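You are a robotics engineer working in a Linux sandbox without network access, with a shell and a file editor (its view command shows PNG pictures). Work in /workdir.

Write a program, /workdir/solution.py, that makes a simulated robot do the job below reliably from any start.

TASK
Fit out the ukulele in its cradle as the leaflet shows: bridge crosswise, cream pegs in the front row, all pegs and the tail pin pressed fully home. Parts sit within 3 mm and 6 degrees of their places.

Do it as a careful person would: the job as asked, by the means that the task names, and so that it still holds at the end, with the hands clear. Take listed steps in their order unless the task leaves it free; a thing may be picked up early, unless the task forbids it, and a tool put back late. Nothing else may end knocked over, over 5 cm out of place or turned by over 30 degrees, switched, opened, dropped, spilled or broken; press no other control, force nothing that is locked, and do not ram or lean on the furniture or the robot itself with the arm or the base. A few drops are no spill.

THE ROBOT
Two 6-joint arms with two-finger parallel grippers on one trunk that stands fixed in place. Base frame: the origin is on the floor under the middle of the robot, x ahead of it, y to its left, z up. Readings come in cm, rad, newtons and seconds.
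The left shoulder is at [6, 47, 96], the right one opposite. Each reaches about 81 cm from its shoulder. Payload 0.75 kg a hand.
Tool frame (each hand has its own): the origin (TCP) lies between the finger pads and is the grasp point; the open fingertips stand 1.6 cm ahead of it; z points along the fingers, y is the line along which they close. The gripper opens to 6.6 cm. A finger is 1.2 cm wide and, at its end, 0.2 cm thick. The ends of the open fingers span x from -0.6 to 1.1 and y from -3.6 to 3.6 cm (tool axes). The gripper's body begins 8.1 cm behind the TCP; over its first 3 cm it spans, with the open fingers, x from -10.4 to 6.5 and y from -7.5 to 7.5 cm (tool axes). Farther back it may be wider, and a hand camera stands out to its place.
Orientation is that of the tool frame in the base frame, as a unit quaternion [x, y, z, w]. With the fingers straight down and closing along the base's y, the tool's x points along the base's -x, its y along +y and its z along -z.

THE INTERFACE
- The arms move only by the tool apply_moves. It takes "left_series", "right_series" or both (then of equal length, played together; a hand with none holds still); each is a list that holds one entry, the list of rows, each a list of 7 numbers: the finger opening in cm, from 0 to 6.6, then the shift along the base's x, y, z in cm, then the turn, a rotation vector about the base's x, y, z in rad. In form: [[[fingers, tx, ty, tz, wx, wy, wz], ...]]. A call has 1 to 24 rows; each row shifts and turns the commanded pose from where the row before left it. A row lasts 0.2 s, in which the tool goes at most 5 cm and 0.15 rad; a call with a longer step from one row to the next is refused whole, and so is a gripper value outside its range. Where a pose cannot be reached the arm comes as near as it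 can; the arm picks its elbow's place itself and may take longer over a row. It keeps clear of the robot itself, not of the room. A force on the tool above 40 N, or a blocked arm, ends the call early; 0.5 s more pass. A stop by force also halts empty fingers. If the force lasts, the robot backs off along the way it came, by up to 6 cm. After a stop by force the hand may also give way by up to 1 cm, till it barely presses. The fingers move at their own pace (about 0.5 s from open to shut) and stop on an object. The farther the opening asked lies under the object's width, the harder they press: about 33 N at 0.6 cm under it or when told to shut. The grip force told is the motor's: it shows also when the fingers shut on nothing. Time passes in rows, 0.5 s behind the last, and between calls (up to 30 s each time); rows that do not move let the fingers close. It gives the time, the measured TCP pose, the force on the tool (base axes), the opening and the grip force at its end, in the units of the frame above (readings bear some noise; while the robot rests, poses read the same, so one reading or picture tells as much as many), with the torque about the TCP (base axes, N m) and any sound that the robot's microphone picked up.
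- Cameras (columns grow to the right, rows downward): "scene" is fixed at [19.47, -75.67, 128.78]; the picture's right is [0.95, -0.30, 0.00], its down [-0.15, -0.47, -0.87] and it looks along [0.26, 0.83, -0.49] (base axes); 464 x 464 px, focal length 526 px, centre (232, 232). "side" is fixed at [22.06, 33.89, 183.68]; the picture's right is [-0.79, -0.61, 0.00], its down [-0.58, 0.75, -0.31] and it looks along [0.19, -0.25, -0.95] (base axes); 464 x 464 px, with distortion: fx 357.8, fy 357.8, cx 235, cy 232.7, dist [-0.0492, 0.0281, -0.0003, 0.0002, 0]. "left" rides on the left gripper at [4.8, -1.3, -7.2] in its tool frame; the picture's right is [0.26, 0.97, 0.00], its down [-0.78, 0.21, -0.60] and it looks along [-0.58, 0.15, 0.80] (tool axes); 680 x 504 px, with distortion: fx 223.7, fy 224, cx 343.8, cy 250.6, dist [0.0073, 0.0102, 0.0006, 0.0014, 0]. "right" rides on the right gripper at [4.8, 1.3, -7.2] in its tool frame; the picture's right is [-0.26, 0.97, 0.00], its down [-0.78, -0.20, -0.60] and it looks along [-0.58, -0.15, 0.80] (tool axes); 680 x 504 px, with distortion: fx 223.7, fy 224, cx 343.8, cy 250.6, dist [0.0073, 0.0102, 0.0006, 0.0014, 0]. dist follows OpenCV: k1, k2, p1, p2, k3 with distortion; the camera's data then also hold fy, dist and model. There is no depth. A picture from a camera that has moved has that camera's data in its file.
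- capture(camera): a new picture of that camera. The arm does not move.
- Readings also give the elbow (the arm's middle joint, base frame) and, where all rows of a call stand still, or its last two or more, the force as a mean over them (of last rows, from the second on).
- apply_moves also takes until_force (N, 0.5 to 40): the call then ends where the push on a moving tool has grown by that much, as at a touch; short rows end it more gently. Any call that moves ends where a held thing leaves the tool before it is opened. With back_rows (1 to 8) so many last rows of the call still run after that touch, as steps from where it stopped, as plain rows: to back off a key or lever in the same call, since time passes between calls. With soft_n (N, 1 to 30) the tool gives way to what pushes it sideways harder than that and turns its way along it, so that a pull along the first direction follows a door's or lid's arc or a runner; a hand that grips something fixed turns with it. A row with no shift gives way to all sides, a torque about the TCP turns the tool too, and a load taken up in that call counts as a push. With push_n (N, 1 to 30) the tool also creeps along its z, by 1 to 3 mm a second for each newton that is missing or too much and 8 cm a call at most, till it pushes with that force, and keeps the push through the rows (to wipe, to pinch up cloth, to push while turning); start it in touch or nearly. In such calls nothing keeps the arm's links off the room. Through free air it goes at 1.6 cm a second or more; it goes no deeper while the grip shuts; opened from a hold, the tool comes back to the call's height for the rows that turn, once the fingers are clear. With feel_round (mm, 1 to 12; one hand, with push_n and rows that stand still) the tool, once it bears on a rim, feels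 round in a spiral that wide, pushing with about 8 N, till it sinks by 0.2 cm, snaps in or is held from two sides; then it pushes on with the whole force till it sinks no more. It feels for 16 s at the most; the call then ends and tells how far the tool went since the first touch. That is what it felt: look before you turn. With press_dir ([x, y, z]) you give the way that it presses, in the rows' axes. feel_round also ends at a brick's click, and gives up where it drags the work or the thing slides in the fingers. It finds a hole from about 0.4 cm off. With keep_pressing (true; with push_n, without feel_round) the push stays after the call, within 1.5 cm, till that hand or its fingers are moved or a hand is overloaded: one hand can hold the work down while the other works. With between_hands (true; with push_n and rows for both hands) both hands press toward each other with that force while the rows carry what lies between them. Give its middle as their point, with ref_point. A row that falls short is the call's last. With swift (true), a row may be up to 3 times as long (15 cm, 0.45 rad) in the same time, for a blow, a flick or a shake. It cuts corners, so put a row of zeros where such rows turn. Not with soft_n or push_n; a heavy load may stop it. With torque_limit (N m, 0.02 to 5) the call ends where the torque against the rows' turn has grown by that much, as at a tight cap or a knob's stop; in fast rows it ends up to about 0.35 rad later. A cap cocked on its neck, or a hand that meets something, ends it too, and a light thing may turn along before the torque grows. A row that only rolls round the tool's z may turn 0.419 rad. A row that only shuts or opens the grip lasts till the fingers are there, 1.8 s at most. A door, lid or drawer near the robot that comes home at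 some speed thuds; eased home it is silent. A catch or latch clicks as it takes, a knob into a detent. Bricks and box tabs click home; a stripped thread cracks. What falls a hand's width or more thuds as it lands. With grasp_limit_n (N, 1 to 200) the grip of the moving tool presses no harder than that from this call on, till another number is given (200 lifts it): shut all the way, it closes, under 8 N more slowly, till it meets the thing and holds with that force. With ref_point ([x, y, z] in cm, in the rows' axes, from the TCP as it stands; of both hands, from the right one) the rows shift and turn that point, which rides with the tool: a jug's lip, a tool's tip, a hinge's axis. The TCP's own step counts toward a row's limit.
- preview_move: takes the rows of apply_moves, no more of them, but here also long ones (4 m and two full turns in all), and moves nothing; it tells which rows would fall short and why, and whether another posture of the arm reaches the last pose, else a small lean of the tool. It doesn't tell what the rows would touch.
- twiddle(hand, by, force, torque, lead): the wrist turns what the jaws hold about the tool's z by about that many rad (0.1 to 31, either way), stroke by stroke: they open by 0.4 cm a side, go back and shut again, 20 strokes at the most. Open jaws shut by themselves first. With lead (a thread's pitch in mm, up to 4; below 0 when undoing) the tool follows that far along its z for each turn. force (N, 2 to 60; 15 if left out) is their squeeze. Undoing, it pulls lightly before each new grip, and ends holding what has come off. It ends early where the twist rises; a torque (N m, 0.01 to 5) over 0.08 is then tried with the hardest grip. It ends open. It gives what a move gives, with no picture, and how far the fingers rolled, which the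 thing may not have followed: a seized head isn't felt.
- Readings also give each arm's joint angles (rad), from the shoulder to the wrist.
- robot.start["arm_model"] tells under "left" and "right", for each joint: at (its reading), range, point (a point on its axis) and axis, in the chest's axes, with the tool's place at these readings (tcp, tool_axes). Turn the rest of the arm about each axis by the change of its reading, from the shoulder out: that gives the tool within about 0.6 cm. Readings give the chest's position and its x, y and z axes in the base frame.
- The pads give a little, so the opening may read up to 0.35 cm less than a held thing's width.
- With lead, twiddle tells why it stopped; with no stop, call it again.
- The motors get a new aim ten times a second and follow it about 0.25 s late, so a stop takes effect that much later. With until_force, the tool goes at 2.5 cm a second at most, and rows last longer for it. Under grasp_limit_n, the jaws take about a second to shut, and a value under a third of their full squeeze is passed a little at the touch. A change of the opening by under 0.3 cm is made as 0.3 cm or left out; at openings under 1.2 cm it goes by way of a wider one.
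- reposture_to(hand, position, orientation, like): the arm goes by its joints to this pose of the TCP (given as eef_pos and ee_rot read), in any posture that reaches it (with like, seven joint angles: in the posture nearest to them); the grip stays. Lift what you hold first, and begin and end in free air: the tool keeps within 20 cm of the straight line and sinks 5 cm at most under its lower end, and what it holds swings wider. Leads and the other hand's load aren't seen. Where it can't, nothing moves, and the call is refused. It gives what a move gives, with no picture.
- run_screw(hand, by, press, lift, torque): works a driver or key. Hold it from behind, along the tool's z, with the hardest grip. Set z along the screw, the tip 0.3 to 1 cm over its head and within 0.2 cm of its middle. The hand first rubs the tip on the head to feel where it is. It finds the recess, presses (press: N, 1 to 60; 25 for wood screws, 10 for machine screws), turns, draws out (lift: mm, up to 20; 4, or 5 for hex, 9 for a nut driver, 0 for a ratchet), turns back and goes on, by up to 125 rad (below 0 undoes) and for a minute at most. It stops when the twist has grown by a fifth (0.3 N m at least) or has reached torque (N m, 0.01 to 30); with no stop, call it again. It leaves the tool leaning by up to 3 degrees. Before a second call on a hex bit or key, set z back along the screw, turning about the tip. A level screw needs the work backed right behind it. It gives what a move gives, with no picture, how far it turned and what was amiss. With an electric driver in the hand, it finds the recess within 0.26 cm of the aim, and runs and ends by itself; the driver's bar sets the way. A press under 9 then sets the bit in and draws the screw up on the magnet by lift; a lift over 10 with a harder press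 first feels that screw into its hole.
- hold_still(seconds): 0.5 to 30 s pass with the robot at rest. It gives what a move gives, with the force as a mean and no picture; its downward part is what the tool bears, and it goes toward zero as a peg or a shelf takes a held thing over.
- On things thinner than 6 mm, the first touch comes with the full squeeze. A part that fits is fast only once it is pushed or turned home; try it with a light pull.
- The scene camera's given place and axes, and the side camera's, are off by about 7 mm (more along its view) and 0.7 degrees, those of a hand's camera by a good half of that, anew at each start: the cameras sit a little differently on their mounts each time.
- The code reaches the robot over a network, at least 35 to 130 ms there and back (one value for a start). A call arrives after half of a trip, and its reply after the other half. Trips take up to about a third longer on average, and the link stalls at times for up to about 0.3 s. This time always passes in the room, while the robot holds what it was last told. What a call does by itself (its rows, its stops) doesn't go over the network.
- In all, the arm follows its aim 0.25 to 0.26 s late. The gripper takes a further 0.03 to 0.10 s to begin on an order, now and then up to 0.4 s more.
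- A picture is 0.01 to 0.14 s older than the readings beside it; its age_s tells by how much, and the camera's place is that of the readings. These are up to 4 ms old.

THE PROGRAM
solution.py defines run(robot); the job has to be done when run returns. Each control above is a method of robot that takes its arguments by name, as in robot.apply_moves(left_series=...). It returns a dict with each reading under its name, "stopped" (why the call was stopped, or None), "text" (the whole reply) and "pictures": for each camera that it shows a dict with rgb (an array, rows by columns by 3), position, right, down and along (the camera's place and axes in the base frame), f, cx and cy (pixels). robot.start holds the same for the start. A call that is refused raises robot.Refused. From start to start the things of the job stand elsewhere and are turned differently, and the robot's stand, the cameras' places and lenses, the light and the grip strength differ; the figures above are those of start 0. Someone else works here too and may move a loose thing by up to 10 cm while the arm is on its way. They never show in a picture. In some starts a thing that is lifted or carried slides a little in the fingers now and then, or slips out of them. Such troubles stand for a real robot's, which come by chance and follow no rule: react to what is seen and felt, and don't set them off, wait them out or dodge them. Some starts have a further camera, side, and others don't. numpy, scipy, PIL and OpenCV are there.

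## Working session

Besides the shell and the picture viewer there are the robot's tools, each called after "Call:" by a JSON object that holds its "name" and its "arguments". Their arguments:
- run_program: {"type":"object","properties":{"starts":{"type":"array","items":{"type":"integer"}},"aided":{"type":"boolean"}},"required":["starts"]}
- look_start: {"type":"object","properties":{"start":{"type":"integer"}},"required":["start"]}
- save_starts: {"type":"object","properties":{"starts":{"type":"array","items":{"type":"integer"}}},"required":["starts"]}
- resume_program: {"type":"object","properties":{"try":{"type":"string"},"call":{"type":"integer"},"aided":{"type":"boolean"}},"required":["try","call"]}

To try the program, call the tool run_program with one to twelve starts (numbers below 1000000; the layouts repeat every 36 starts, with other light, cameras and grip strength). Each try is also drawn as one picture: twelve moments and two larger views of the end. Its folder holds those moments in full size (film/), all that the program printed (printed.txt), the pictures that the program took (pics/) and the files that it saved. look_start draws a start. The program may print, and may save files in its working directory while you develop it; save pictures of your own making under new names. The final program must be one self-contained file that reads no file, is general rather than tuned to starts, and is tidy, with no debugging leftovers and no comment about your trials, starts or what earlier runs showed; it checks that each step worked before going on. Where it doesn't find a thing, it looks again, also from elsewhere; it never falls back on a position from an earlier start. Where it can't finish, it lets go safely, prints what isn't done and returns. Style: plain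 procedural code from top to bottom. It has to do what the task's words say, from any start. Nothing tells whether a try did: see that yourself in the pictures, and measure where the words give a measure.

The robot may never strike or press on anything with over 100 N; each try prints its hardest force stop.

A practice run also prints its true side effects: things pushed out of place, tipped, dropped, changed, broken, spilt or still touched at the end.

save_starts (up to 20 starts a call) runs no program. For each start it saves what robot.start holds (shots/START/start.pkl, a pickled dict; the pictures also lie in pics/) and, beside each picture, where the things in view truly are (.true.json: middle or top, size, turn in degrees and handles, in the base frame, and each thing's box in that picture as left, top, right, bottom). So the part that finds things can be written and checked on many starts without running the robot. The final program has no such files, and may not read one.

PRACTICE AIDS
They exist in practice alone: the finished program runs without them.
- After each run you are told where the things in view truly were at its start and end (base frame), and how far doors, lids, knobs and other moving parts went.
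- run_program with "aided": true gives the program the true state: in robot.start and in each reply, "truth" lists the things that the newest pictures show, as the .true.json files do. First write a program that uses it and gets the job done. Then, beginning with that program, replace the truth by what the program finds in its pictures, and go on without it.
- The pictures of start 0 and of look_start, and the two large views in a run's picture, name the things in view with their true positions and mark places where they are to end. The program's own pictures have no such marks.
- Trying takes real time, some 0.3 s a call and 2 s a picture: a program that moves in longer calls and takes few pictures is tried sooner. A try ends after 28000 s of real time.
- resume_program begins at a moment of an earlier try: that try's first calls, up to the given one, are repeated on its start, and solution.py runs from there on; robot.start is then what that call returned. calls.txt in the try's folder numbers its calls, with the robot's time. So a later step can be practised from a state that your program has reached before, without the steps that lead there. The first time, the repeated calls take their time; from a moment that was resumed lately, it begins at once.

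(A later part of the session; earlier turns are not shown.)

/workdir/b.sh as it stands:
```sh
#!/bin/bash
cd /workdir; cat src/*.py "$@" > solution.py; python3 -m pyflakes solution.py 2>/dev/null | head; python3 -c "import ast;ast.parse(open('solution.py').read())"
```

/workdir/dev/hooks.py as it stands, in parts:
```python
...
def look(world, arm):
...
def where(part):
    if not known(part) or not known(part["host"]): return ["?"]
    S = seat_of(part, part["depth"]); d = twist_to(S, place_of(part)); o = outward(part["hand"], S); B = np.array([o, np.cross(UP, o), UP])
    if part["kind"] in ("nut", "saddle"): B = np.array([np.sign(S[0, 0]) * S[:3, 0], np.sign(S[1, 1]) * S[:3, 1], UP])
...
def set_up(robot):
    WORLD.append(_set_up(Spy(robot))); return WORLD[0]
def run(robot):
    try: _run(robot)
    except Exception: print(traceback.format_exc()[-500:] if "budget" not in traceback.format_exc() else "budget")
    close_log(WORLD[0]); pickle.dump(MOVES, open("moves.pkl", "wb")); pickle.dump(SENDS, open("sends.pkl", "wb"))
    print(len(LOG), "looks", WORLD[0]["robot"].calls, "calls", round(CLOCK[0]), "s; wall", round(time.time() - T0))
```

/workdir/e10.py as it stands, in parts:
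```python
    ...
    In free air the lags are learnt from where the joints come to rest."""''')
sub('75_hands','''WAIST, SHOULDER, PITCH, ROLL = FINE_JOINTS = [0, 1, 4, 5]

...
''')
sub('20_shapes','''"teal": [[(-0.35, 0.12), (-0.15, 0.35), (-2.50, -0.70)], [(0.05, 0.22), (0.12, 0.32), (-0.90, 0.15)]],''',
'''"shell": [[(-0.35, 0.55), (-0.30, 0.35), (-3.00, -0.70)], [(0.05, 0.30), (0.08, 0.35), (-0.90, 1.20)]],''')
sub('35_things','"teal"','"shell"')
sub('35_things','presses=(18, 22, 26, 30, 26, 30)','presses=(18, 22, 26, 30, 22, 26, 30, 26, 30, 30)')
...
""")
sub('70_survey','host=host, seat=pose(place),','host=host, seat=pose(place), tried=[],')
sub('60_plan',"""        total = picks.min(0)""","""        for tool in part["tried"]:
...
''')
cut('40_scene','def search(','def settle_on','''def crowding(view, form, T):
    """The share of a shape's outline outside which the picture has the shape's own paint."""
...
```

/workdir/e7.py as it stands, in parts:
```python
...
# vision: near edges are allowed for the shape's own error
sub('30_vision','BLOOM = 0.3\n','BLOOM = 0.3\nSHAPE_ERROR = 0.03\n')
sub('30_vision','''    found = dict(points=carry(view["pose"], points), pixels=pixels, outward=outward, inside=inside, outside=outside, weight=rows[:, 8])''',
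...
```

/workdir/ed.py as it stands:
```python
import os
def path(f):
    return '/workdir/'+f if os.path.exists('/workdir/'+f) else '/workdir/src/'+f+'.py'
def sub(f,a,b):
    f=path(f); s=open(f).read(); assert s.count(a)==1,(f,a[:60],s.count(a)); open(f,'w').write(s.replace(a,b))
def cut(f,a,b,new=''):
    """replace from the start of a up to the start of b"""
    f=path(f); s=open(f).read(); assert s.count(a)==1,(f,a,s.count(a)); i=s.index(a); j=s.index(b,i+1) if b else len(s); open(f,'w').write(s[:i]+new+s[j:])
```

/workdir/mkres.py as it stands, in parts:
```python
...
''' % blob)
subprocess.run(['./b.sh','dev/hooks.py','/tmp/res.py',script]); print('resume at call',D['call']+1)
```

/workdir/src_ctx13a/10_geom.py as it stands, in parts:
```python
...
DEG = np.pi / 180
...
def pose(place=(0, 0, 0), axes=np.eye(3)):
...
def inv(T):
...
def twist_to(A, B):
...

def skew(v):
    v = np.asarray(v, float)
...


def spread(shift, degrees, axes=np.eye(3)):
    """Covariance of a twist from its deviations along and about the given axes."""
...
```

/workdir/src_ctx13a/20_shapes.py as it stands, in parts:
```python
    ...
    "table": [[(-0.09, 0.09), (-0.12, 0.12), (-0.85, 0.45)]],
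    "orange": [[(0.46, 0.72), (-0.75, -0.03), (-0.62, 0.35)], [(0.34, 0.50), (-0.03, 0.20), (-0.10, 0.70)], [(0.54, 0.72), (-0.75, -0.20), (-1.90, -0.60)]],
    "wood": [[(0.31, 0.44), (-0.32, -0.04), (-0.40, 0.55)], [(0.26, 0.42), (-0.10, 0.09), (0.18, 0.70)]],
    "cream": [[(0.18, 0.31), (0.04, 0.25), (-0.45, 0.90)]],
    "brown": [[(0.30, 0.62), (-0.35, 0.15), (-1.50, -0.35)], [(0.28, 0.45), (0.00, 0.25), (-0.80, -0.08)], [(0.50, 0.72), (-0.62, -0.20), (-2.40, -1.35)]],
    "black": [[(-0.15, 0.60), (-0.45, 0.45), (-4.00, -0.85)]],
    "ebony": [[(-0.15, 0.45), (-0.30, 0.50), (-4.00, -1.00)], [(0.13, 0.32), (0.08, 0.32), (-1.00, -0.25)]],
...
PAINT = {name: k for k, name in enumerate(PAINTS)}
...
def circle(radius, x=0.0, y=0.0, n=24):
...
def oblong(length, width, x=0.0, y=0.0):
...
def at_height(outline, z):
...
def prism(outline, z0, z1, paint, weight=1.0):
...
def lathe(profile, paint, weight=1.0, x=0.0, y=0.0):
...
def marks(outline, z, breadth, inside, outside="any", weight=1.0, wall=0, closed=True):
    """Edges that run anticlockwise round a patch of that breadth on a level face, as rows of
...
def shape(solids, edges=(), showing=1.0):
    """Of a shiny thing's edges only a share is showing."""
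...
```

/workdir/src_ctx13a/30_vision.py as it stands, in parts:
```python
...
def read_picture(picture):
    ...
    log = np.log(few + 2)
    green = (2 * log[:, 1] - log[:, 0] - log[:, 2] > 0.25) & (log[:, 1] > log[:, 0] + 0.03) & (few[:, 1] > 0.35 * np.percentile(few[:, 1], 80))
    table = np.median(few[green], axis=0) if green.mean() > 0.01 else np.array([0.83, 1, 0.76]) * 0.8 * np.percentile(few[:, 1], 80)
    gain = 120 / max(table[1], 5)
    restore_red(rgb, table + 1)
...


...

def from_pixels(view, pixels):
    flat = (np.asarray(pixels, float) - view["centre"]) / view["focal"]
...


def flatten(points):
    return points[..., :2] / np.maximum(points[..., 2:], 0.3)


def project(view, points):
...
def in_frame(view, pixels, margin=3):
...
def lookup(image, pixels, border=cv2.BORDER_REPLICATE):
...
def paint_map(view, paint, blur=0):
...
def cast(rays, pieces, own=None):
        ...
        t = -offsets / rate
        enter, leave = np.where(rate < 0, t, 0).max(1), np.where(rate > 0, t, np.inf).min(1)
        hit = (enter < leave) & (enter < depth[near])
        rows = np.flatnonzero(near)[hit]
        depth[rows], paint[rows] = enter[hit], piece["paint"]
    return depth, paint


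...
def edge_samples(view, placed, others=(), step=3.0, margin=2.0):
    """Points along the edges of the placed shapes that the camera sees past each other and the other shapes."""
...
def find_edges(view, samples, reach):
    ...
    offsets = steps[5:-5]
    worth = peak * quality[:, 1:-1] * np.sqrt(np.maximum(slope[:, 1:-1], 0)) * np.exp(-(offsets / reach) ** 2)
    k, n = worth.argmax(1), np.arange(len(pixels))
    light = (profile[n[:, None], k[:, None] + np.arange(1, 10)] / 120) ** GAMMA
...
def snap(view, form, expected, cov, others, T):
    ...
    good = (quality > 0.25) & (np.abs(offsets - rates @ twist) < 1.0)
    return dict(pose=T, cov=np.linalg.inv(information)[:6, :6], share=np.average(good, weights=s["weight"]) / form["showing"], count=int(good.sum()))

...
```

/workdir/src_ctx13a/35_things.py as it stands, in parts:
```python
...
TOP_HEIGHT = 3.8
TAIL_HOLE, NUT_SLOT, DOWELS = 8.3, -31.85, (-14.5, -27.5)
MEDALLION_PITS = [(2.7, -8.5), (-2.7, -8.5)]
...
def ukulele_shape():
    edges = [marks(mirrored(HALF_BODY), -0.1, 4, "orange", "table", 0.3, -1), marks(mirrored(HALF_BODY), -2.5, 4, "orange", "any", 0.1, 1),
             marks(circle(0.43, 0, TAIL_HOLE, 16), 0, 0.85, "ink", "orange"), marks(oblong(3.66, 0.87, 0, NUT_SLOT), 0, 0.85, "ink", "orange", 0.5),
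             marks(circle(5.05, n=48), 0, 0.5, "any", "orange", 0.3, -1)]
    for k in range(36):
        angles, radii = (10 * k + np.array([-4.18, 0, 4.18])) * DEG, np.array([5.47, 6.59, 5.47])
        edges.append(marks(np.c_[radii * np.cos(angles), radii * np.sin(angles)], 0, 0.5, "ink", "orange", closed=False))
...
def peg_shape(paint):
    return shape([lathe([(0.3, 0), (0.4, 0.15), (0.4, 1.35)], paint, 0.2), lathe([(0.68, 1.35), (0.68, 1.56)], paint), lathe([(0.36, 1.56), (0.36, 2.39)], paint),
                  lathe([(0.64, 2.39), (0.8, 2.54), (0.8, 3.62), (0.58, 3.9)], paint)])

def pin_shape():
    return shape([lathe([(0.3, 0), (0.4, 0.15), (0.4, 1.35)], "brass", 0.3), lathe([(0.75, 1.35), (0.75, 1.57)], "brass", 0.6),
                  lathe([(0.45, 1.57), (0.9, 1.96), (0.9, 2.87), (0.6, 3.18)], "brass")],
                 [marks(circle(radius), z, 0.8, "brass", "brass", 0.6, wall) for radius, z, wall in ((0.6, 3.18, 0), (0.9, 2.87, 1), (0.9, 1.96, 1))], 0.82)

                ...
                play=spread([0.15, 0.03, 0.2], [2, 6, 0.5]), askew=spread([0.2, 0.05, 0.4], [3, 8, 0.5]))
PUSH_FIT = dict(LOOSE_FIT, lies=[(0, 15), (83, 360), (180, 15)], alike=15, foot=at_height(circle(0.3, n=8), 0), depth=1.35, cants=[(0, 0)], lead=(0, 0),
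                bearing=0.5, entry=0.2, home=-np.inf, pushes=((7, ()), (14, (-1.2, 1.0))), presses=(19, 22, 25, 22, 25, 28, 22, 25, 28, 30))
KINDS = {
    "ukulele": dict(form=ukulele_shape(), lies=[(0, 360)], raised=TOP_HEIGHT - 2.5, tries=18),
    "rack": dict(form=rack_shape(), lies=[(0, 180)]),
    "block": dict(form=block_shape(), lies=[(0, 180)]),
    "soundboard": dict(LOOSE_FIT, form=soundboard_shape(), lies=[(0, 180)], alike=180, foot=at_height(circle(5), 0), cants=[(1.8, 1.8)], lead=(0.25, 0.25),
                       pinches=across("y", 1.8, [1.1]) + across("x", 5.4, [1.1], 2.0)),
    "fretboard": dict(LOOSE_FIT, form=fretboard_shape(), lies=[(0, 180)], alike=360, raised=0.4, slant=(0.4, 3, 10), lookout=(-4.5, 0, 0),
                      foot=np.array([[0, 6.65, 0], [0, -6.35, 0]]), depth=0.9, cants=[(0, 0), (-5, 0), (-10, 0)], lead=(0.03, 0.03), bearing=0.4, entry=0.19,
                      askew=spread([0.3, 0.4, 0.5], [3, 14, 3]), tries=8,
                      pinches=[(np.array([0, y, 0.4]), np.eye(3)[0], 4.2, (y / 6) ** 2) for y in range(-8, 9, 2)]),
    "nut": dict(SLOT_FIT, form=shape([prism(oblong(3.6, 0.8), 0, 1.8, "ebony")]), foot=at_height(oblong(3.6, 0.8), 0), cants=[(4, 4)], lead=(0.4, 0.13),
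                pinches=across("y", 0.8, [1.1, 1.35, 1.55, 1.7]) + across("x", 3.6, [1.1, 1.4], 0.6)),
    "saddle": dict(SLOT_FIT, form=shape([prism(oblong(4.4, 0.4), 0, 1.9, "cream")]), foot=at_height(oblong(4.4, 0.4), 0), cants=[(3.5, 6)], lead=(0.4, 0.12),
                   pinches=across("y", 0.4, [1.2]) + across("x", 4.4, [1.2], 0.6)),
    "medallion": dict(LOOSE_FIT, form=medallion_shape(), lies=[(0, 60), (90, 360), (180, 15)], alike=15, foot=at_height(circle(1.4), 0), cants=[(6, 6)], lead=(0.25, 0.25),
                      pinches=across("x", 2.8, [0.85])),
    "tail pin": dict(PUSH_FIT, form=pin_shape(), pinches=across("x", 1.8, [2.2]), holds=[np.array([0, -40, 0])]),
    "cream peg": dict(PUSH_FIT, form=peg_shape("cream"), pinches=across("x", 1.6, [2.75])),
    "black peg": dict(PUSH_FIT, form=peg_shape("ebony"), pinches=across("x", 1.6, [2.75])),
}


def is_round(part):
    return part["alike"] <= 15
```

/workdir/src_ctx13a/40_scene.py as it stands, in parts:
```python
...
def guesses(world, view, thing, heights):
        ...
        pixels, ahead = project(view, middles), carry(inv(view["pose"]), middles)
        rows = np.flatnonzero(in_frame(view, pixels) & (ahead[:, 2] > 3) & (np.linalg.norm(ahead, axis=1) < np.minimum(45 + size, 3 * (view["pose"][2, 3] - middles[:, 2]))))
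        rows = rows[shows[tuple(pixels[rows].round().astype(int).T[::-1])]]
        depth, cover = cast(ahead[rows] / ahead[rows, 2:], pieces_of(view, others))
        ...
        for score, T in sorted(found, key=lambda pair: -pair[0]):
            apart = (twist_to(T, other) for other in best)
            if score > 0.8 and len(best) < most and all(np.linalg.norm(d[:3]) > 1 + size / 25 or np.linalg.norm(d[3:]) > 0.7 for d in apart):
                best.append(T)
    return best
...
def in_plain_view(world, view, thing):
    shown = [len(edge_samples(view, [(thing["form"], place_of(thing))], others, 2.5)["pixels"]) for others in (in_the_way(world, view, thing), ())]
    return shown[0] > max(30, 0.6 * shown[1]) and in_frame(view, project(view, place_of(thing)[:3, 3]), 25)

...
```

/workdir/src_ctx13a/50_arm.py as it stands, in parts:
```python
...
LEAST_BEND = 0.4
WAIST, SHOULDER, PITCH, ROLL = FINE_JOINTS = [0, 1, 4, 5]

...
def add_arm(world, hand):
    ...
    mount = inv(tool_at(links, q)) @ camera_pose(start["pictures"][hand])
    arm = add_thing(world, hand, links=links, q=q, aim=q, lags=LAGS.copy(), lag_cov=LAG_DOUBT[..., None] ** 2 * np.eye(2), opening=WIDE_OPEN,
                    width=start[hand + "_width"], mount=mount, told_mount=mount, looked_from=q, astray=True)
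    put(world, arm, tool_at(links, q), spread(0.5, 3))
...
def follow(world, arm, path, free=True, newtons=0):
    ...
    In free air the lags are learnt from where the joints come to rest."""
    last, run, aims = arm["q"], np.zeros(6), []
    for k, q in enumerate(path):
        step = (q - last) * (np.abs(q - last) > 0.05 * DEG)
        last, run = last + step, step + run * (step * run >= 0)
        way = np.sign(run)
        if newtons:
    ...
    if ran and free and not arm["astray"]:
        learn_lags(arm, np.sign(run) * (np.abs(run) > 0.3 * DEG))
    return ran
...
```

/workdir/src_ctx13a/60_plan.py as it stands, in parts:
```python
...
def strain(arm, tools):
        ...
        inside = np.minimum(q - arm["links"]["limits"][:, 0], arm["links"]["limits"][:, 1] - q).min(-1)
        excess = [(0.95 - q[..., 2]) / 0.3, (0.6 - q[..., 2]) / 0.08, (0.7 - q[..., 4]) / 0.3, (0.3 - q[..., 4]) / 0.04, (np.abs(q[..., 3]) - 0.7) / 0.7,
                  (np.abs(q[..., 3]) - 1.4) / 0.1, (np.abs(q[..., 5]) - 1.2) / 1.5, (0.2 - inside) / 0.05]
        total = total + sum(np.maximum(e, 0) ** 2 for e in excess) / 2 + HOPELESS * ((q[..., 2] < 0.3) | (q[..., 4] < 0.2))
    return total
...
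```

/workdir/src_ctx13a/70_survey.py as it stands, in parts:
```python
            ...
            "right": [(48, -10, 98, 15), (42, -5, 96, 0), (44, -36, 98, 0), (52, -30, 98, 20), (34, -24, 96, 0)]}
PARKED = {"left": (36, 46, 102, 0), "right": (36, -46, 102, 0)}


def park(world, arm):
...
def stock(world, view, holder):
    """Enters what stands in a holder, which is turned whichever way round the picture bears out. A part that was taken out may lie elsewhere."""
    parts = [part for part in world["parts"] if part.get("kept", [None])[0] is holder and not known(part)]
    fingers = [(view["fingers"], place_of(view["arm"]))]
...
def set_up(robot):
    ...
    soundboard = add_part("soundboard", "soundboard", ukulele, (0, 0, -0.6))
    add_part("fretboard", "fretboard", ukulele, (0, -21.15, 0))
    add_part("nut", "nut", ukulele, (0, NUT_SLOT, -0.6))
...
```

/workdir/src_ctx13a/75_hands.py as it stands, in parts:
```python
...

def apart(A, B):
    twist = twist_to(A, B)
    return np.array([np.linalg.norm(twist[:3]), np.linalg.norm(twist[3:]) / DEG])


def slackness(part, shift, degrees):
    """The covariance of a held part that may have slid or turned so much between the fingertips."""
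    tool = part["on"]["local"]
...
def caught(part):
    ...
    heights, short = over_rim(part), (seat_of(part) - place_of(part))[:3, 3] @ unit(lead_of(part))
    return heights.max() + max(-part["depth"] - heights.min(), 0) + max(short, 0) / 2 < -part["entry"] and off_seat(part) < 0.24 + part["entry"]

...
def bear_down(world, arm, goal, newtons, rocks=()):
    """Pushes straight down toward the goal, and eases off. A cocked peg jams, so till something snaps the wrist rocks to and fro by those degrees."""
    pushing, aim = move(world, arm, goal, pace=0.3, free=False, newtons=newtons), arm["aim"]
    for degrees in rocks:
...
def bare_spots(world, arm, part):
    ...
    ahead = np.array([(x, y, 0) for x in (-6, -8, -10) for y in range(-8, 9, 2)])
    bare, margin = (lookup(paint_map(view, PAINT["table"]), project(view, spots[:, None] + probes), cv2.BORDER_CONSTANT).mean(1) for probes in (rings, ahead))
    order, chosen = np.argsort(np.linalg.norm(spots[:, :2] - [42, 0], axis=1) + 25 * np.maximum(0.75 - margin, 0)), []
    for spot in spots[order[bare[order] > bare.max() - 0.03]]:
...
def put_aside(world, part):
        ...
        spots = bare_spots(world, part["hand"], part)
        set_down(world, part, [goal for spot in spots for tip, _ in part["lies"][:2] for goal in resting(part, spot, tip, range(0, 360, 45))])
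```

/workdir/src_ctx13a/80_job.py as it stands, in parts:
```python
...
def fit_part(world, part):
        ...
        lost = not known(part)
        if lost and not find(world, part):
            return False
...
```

```bash
cd /workdir && python3 - <<'E'
from ed import *
import re
sub('20_shapes',''' [(0.34, 0.50), (-0.03, 0.20), (-0.10, 0.70)], [(0.54''',''' [(0.34, 0.50), (-0.03, 0.20), (-0.10, 0.70)],
               [(0.54''')
sub('20_shapes',''' [(0.28, 0.45), (0.00, 0.25), (-0.80, -0.08)], [(0.50''',''' [(0.28, 0.45), (0.00, 0.25), (-0.80, -0.08)],
              [(0.50''')
sub('30_vision','''    green = (2 * log[:, 1] - log[:, 0] - log[:, 2] > 0.25) & (log[:, 1] > log[:, 0] + 0.03) & (few[:, 1] > 0.35 * np.percentile(few[:, 1], 80))
    table = np.median(few[green], axis=0) if green.mean() > 0.01 else np.array([0.83, 1, 0.76]) * 0.8 * np.percentile(few[:, 1], 80)
''','''    bright = np.percentile(few[:, 1], 80)
    green = (2 * log[:, 1] - log[:, 0] - log[:, 2] > 0.25) & (log[:, 1] > log[:, 0] + 0.03) & (few[:, 1] > 0.35 * bright)
    table = np.median(few[green], axis=0) if green.mean() > 0.01 else np.array([0.83, 1, 0.76]) * 0.8 * bright
''')
s=open(path('30_vision')).read(); i=s.index('def from_pixels'); j=s.index('def flatten'); open('eng.py','a').write(s[i:j])
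cut('30_vision','def from_pixels','def flatten')
sub('30_vision','''    return dict(pose=T, cov=np.linalg.inv(information)[:6, :6], share=np.average(good, weights=s["weight"]) / form["showing"], count=int(good.sum()))''',
'''    share = np.average(good, weights=s["weight"]) / form["showing"]
    return dict(pose=T, cov=np.linalg.inv(information)[:6, :6], share=share, count=int(good.sum()))''')
sub('30_vision','''        enter, leave = np.where(rate < 0, t, 0).max(1), np.where(rate > 0, t, np.inf).min(1)
        hit = (enter < leave) & (enter < depth[near])
        rows = np.flatnonzero(near)[hit]
        depth[rows], paint[rows] = enter[hit], piece["paint"]''','''        front, back = np.where(rate < 0, t, 0).max(1), np.where(rate > 0, t, np.inf).min(1)
        hit = (front < back) & (front < depth[near])
        rows = np.flatnonzero(near)[hit]
        depth[rows], paint[rows] = front[hit], piece["paint"]''')
sub('30_vision','''    worth = peak *''','''    appeal = peak *''')
sub('30_vision','''    k, n = worth.argmax(1)''','''    k, n = appeal.argmax(1)''')
for f in ('60_plan','75_hands'):
    s=open(path(f)).read().replace('outward(','radial('); open(path(f),'w').write(s)
s=open('dev/hooks.py').read().replace('outward(','radial('); open('dev/hooks.py','w').write(s)
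sub('60_plan','''def radial(arm, T):
''','''def radial(arm, T):
    """The level direction from the arm's shoulder to a pose."""
''')
sub('35_things','''    edges = [marks(mirrored(HALF_BODY), -0.1, 4, "orange", "table", 0.3, -1), marks(mirrored(HALF_BODY), -2.5, 4, "orange", "any", 0.1, 1),
             marks(circle(0.43, 0, TAIL_HOLE, 16), 0, 0.85, "ink", "orange"), marks(oblong(3.66, 0.87, 0, NUT_SLOT), 0, 0.85, "ink", "orange", 0.5),
''','''    edges = [marks(mirrored(HALF_BODY), -0.1, 4, "orange", "table", 0.3, -1),
             marks(mirrored(HALF_BODY), -2.5, 4, "orange", "any", 0.1, 1),
             marks(circle(0.43, 0, TAIL_HOLE, 16), 0, 0.85, "ink", "orange"),
             marks(oblong(3.66, 0.87, 0, NUT_SLOT), 0, 0.85, "ink", "orange", 0.5),
''')
sub('35_things','''lathe([(0.68, 1.35), (0.68, 1.56)], paint), lathe([(0.36, 1.56), (0.36, 2.39)], paint),
                  lathe([(0.64''','''lathe([(0.68, 1.35), (0.68, 1.56)], paint),
                  lathe([(0.36, 1.56), (0.36, 2.39)], paint), lathe([(0.64''')
sub('35_things','''    return shape([lathe([(0.3, 0), (0.4, 0.15), (0.4, 1.35)], "brass", 0.3), lathe([(0.75, 1.35), (0.75, 1.57)], "brass", 0.6),
                  lathe([(0.45, 1.57), (0.9, 1.96), (0.9, 2.87), (0.6, 3.18)], "brass")],
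                 [marks(circle(radius), z, 0.8, "brass", "brass", 0.6, wall) for radius, z, wall in ((0.6, 3.18, 0), (0.9, 2.87, 1), (0.9, 1.96, 1))], 0.82)''',
'''    rings = [marks(circle(r), z, 0.8, "brass", "brass", 0.6, wall) for r, z, wall in ((0.6, 3.18, 0), (0.9, 2.87, 1), (0.9, 1.96, 1))]
    return shape([lathe([(0.3, 0), (0.4, 0.15), (0.4, 1.35)], "brass", 0.3), lathe([(0.75, 1.35), (0.75, 1.57)], "brass", 0.6),
                  lathe([(0.45, 1.57), (0.9, 1.96), (0.9, 2.87), (0.6, 3.18)], "brass")], rings, 0.82)''')
cut('35_things','PUSH_FIT = dict(','def is_round','''PUSH_FIT = dict(LOOSE_FIT, lies=[(0, 15), (83, 360), (180, 15)], alike=15, foot=at_height(circle(0.3, n=8), 0), depth=1.35,
                cants=[(0, 0)], lead=(0, 0), bearing=0.5, entry=0.2, home=-np.inf,
                pushes=((7, ()), (14, (-1.2, 1.0))), presses=(19, 22, 25, 22, 25, 28, 22, 25, 28, 30))
KINDS = {
    "ukulele": dict(form=ukulele_shape(), lies=[(0, 360)], raised=TOP_HEIGHT - 2.5, tries=18),
    "rack": dict(form=rack_shape(), lies=[(0, 180)]),
    "block": dict(form=block_shape(), lies=[(0, 180)]),
    "soundboard": dict(LOOSE_FIT, form=soundboard_shape(), lies=[(0, 180)], alike=180, foot=at_height(circle(5), 0),
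                       cants=[(1.8, 1.8)], lead=(0.25, 0.25), pinches=across("y", 1.8, [1.1]) + across("x", 5.4, [1.1], 2.0)),
    "fretboard": dict(LOOSE_FIT, form=fretboard_shape(), lies=[(0, 180)], alike=360, raised=0.4, slant=(0.4, 3, 10), tries=8,
                      foot=np.array([[0, y - FRETBOARD_MIDDLE, 0] for y in DOWELS]), depth=0.9, lookout=(-4.5, 0, 0),
                      cants=[(0, 0), (-5, 0), (-10, 0)], lead=(0.03, 0.03), bearing=0.4, entry=0.19,
                      askew=spread([0.3, 0.4, 0.5], [3, 14, 3]),
                      pinches=[(np.array([0, y, 0.4]), np.eye(3)[0], 4.2, (y / 6) ** 2) for y in range(-8, 9, 2)]),
    "nut": dict(SLOT_FIT, form=shape([prism(oblong(3.6, 0.8), 0, 1.8, "ebony")]), foot=at_height(oblong(3.6, 0.8), 0),
                cants=[(4, 4)], lead=(0.4, 0.13), pinches=across("y", 0.8, [1.1, 1.35, 1.55, 1.7]) + across("x", 3.6, [1.1, 1.4], 0.6)),
    "saddle": dict(SLOT_FIT, form=shape([prism(oblong(4.4, 0.4), 0, 1.9, "cream")]), foot=at_height(oblong(4.4, 0.4), 0),
                   cants=[(3.5, 6)], lead=(0.4, 0.12), pinches=across("y", 0.4, [1.2]) + across("x", 4.4, [1.2], 0.6)),
    "medallion": dict(LOOSE_FIT, form=medallion_shape(), lies=[(0, 60), (90, 360), (180, 15)], alike=15, foot=at_height(circle(1.4), 0),
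                      cants=[(6, 6)], lead=(0.25, 0.25), pinches=across("x", 2.8, [0.85])),
    "tail pin": dict(PUSH_FIT, form=pin_shape(), pinches=across("x", 1.8, [2.2]), holds=[np.array([0, -40, 0])]),
    "cream peg": dict(PUSH_FIT, form=peg_shape("cream"), pinches=across("x", 1.6, [2.75])),
    "black peg": dict(PUSH_FIT, form=peg_shape("ebony"), pinches=across("x", 1.6, [2.75])),
}


''')
sub('35_things','TAIL_HOLE, NUT_SLOT, DOWELS = 8.3, -31.85, (-14.5, -27.5)','TAIL_HOLE, FRETBOARD_MIDDLE, NUT_SLOT, DOWELS = 8.3, -21.15, -31.85, (-14.5, -27.5)')
sub('70_survey','(0, -21.15, 0)','(0, FRETBOARD_MIDDLE, 0)')
sub('40_scene','''        rows = np.flatnonzero(in_frame(view, pixels) & (ahead[:, 2] > 3) & (np.linalg.norm(ahead, axis=1) < np.minimum(45 + size, 3 * (view["pose"][2, 3] - middles[:, 2]))))
''','''        sight = np.minimum(45 + size, 3 * (view["pose"][2, 3] - middles[:, 2]))
        rows = np.flatnonzero(in_frame(view, pixels) & (ahead[:, 2] > 3) & (np.linalg.norm(ahead, axis=1) < sight))
''')
sub('40_scene','''            apart = (twist_to(T, other) for other in best)
            if score > 0.8 and len(best) < most and all(np.linalg.norm(d[:3]) > 1 + size / 25 or np.linalg.norm(d[3:]) > 0.7 for d in apart):
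''','''            if score > 0.8 and len(best) < most and all(np.any(apart(T, other) > [1 + size / 25, 40]) for other in best):
''')
cut('75_hands','def apart(A, B):','def slackness')
sub('10_geom','def skew(v):','''def apart(A, B):
    """The distance and the angle (degrees) between two poses."""
    twist = twist_to(A, B)
    return np.array([np.linalg.norm(twist[:3]), np.linalg.norm(twist[3:]) / DEG])


def skew(v):''')
sub('40_scene','''    shown = [len(edge_samples(view, [(thing["form"], place_of(thing))], others, 2.5)["pixels"]) for others in (in_the_way(world, view, thing), ())]
    return shown[0] > max(30, 0.6 * shown[1]) and''','''    placed = [(thing["form"], place_of(thing))]
    shown, whole = (len(edge_samples(view, placed, others, 2.5)["pixels"]) for others in (in_the_way(world, view, thing), ()))
    return shown > max(30, 0.6 * whole) and''')
sub('50_arm','''    arm = add_thing(world, hand, links=links, q=q, aim=q, lags=LAGS.copy(), lag_cov=LAG_DOUBT[..., None] ** 2 * np.eye(2), opening=WIDE_OPEN,
                    width=start[hand + "_width"], mount''','''    arm = add_thing(world, hand, links=links, q=q, aim=q, lags=LAGS.copy(), lag_cov=LAG_DOUBT[..., None] ** 2 * np.eye(2),
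                    opening=WIDE_OPEN, width=start[hand + "_width"], mount''')
sub('50_arm','WAIST, SHOULDER, PITCH, ROLL = FINE_JOINTS = [0, 1, 4, 5]','SHOULDER, PITCH = 1, 4\nFINE_JOINTS = [0, SHOULDER, PITCH, 5]')
sub('50_arm','''    last, run, aims = arm["q"], np.zeros(6), []''','''    last, stroke, aims = arm["q"], np.zeros(6), []''')
sub('50_arm','''        last, run = last + step, step + run * (step * run >= 0)
        way = np.sign(run)''','''        last, stroke = last + step, step + stroke * (step * stroke >= 0)
        way = np.sign(stroke)''')
sub('50_arm','np.sign(run) * (np.abs(run) > 0.3 * DEG)','np.sign(stroke) * (np.abs(stroke) > 0.3 * DEG)')
sub('60_plan','''        excess = [(0.95 - q[..., 2]) / 0.3, (0.6 - q[..., 2]) / 0.08, (0.7 - q[..., 4]) / 0.3, (0.3 - q[..., 4]) / 0.04, (np.abs(q[..., 3]) - 0.7) / 0.7,
                  (np.abs(q[..., 3]) - 1.4) / 0.1, (np.abs(q[..., 5]) - 1.2) / 1.5, (0.2 - inside) / 0.05]
        total = total + sum(np.maximum(e, 0) ** 2 for e in excess) / 2 + HOPELESS * ((q[..., 2] < 0.3) | (q[..., 4] < 0.2))''',
'''        elbow, twist, pitch, roll = q[..., 2], np.abs(q[..., 3]), q[..., 4], np.abs(q[..., 5])
        excess = [(0.95 - elbow) / 0.3, (0.6 - elbow) / 0.08, (0.7 - pitch) / 0.3, (0.3 - pitch) / 0.04,
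                  (twist - 0.7) / 0.7, (twist - 1.4) / 0.1, (roll - 1.2) / 1.5, (0.2 - inside) / 0.05]
        total = total + sum(np.maximum(e, 0) ** 2 for e in excess) / 2 + HOPELESS * ((elbow < 0.3) | (pitch < 0.2))''')
sub('70_survey','''the picture bears out. A part that was''','''the picture bears out.
    A part that was''')
sub('75_hands','''    return heights.max() + max(-part["depth"] - heights.min(), 0) + max(short, 0) / 2 < -part["entry"] and off_seat(part) < 0.24 + part["entry"]''',
'''    highest = heights.max() + max(-part["depth"] - heights.min(), 0) + max(short, 0) / 2
    return highest < -part["entry"] and off_seat(part) < 0.24 + part["entry"]''')
sub('75_hands','''and eases off. A cocked peg''','''and eases off.
    A cocked peg''')
sub('75_hands','''    bare, margin = (lookup(paint_map(view, PAINT["table"]), project(view, spots[:, None] + probes), cv2.BORDER_CONSTANT).mean(1) for probes in (rings, ahead))
''','''    green = paint_map(view, PAINT["table"])
    bare, margin = (lookup(green, project(view, spots[:, None] + probes), cv2.BORDER_CONSTANT).mean(1) for probes in (rings, ahead))
''')
sub('75_hands','''        set_down(world, part, [goal for spot in spots for tip, _ in part["lies"][:2] for goal in resting(part, spot, tip, range(0, 360, 45))])''',
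'''        goals = [goal for spot in spots for tip, _ in part["lies"][:2] for goal in resting(part, spot, tip, range(0, 360, 45))]
        set_down(world, part, goals)''')
E
cat src/80_job.py | sed -n 1,25p
```

```text
# ---------------------------------------------------------------- the job


def missing(world):
    return [thing for thing in world["things"].values() if not known(thing)]


def find(world, part):
    """Looks for a part round where it last was, then over the whole table."""
    for dx, dy, height in ((0, 0, 9), (-4, 7, 12), (-4, -7, 12), (-9, 0, 16), (6, 0, 12)) if "last" in part else ():
        arm, tool = reach_for(world["arms"], np.r_[np.clip(part["last"][:2] + [dx, dy], (26, -52), (70, 52)), TABLE_HEIGHT + 3 + height])
        call_up(world, arm)
        arm["opening"] = WIDE_OPEN
        travel(world, arm, tool)
        take_stock(world, look(world, arm))
        if known(part):
            return True
    for jitter in (0, 3, -3):
        survey(world, lambda arm, k: known(part), jitter)
    return known(part)


def choose_plan(world, part):
    """Straight to the seat, or by way of the table if no one grip will do."""
    plan = plan_transfer(world, part)
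```

```bash
cd /workdir && python3 - <<'E'
from ed import *
cut('80_job','def find(world, part):','def choose_plan','''def accounted_for(part):
    return known(part) and known(part["host"])


def find(world, part):
    """Looks for a part, and for what it goes into, round where the part last was, then over the whole table."""
    for dx, dy, height in ((0, 0, 9), (-4, 7, 12), (-4, -7, 12), (-9, 0, 16), (6, 0, 12)) if "last" in part else ():
        x, y = np.clip(part["last"][:2] + [dx, dy], *WORK_AREA)
        arm, tool = reach_for(world["arms"], np.array([x, y, TABLE_HEIGHT + 3 + height]))
        call_up(world, arm)
        arm["opening"] = WIDE_OPEN
        travel(world, arm, tool)
        take_stock(world, look(world, arm))
        if accounted_for(part):
            return True
    for jitter in (0, 3, -3):
        survey(world, lambda *station: accounted_for(part), jitter)
    return accounted_for(part)


''')
sub('80_job','lambda *station:','lambda *_:')
sub('70_survey','''PARKED = {"left": (36, 46, 102, 0), "right": (36, -46, 102, 0)}
''','''PARKED = {"left": (36, 46, 102, 0), "right": (36, -46, 102, 0)}
WORK_AREA = (26, -54), (72, 54)
''')
sub('80_job','''        if lost and not find(world, part):''','''        if not (accounted_for(part) or find(world, part)):''')
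cut('80_job','def run(robot):',None,'''def run(robot):
    world = set_up(robot)
    for arm in world["arms"]:
        regain(world, arm)
    survey(world, lambda arm, k: k >= 3 and (arm["name"] == "left" or not missing(world)))
    world["begun"] = True
    for part in world["parts"]:
        host = part["host"]
        part["done"] = host.get("done", True) and fit_part(world, part)
        if part["done"] and "host" in host and not is_home(host):
            del host["done"]
            host["done"] = fit_part(world, host)
        if not known(world["things"]["ukulele"]):
            break
    for arm in world["arms"]:
        park(world, arm)
    undone = [part["name"] for part in world["parts"] if not part.get("done")]
    print("Not done: " + ", ".join(undone) if undone else "The ukulele is fitted out.")
''')
E
./b.sh; python3 lint.py; python3 t35.py reg 037_start216 037_start229; python3 t71.py;  ./b.sh dev/hooks.py
```

```text
unused [] twice []
long [] 1840 lines
start216 0  fre 0.1 c0.97
start216 1  nut 0.0 c0.93 med 0.0 c0.63 med 0.0 c0.60
start216 2  blo 0.0 c1.00 sou 0.2 c0.99
start216 4  rac 0.0 c0.94
start229 0  rac 0.1 c1.00 sou 0.4 c0.89 fre 0.2 c0.97
start229 1  med 0.0 c0.56
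start229 2  blo 0.0 c1.00 nut 0.0 c0.91 med 0.0 c0.74
True proud 0.78 [ 0.358  0.52   0.712 -0.273 21.58  -0.437] 0.890227089435067 False
 search False False
True proud 0.87 [ 0.291  0.558  0.814 -0.226 22.022 -0.439] 0.9890447627015531 False
 search True (array([ 1.003,  0.6  , -0.034,  0.158, 20.103,  0.02 ]), np.float64(0.9869624441715977))
```

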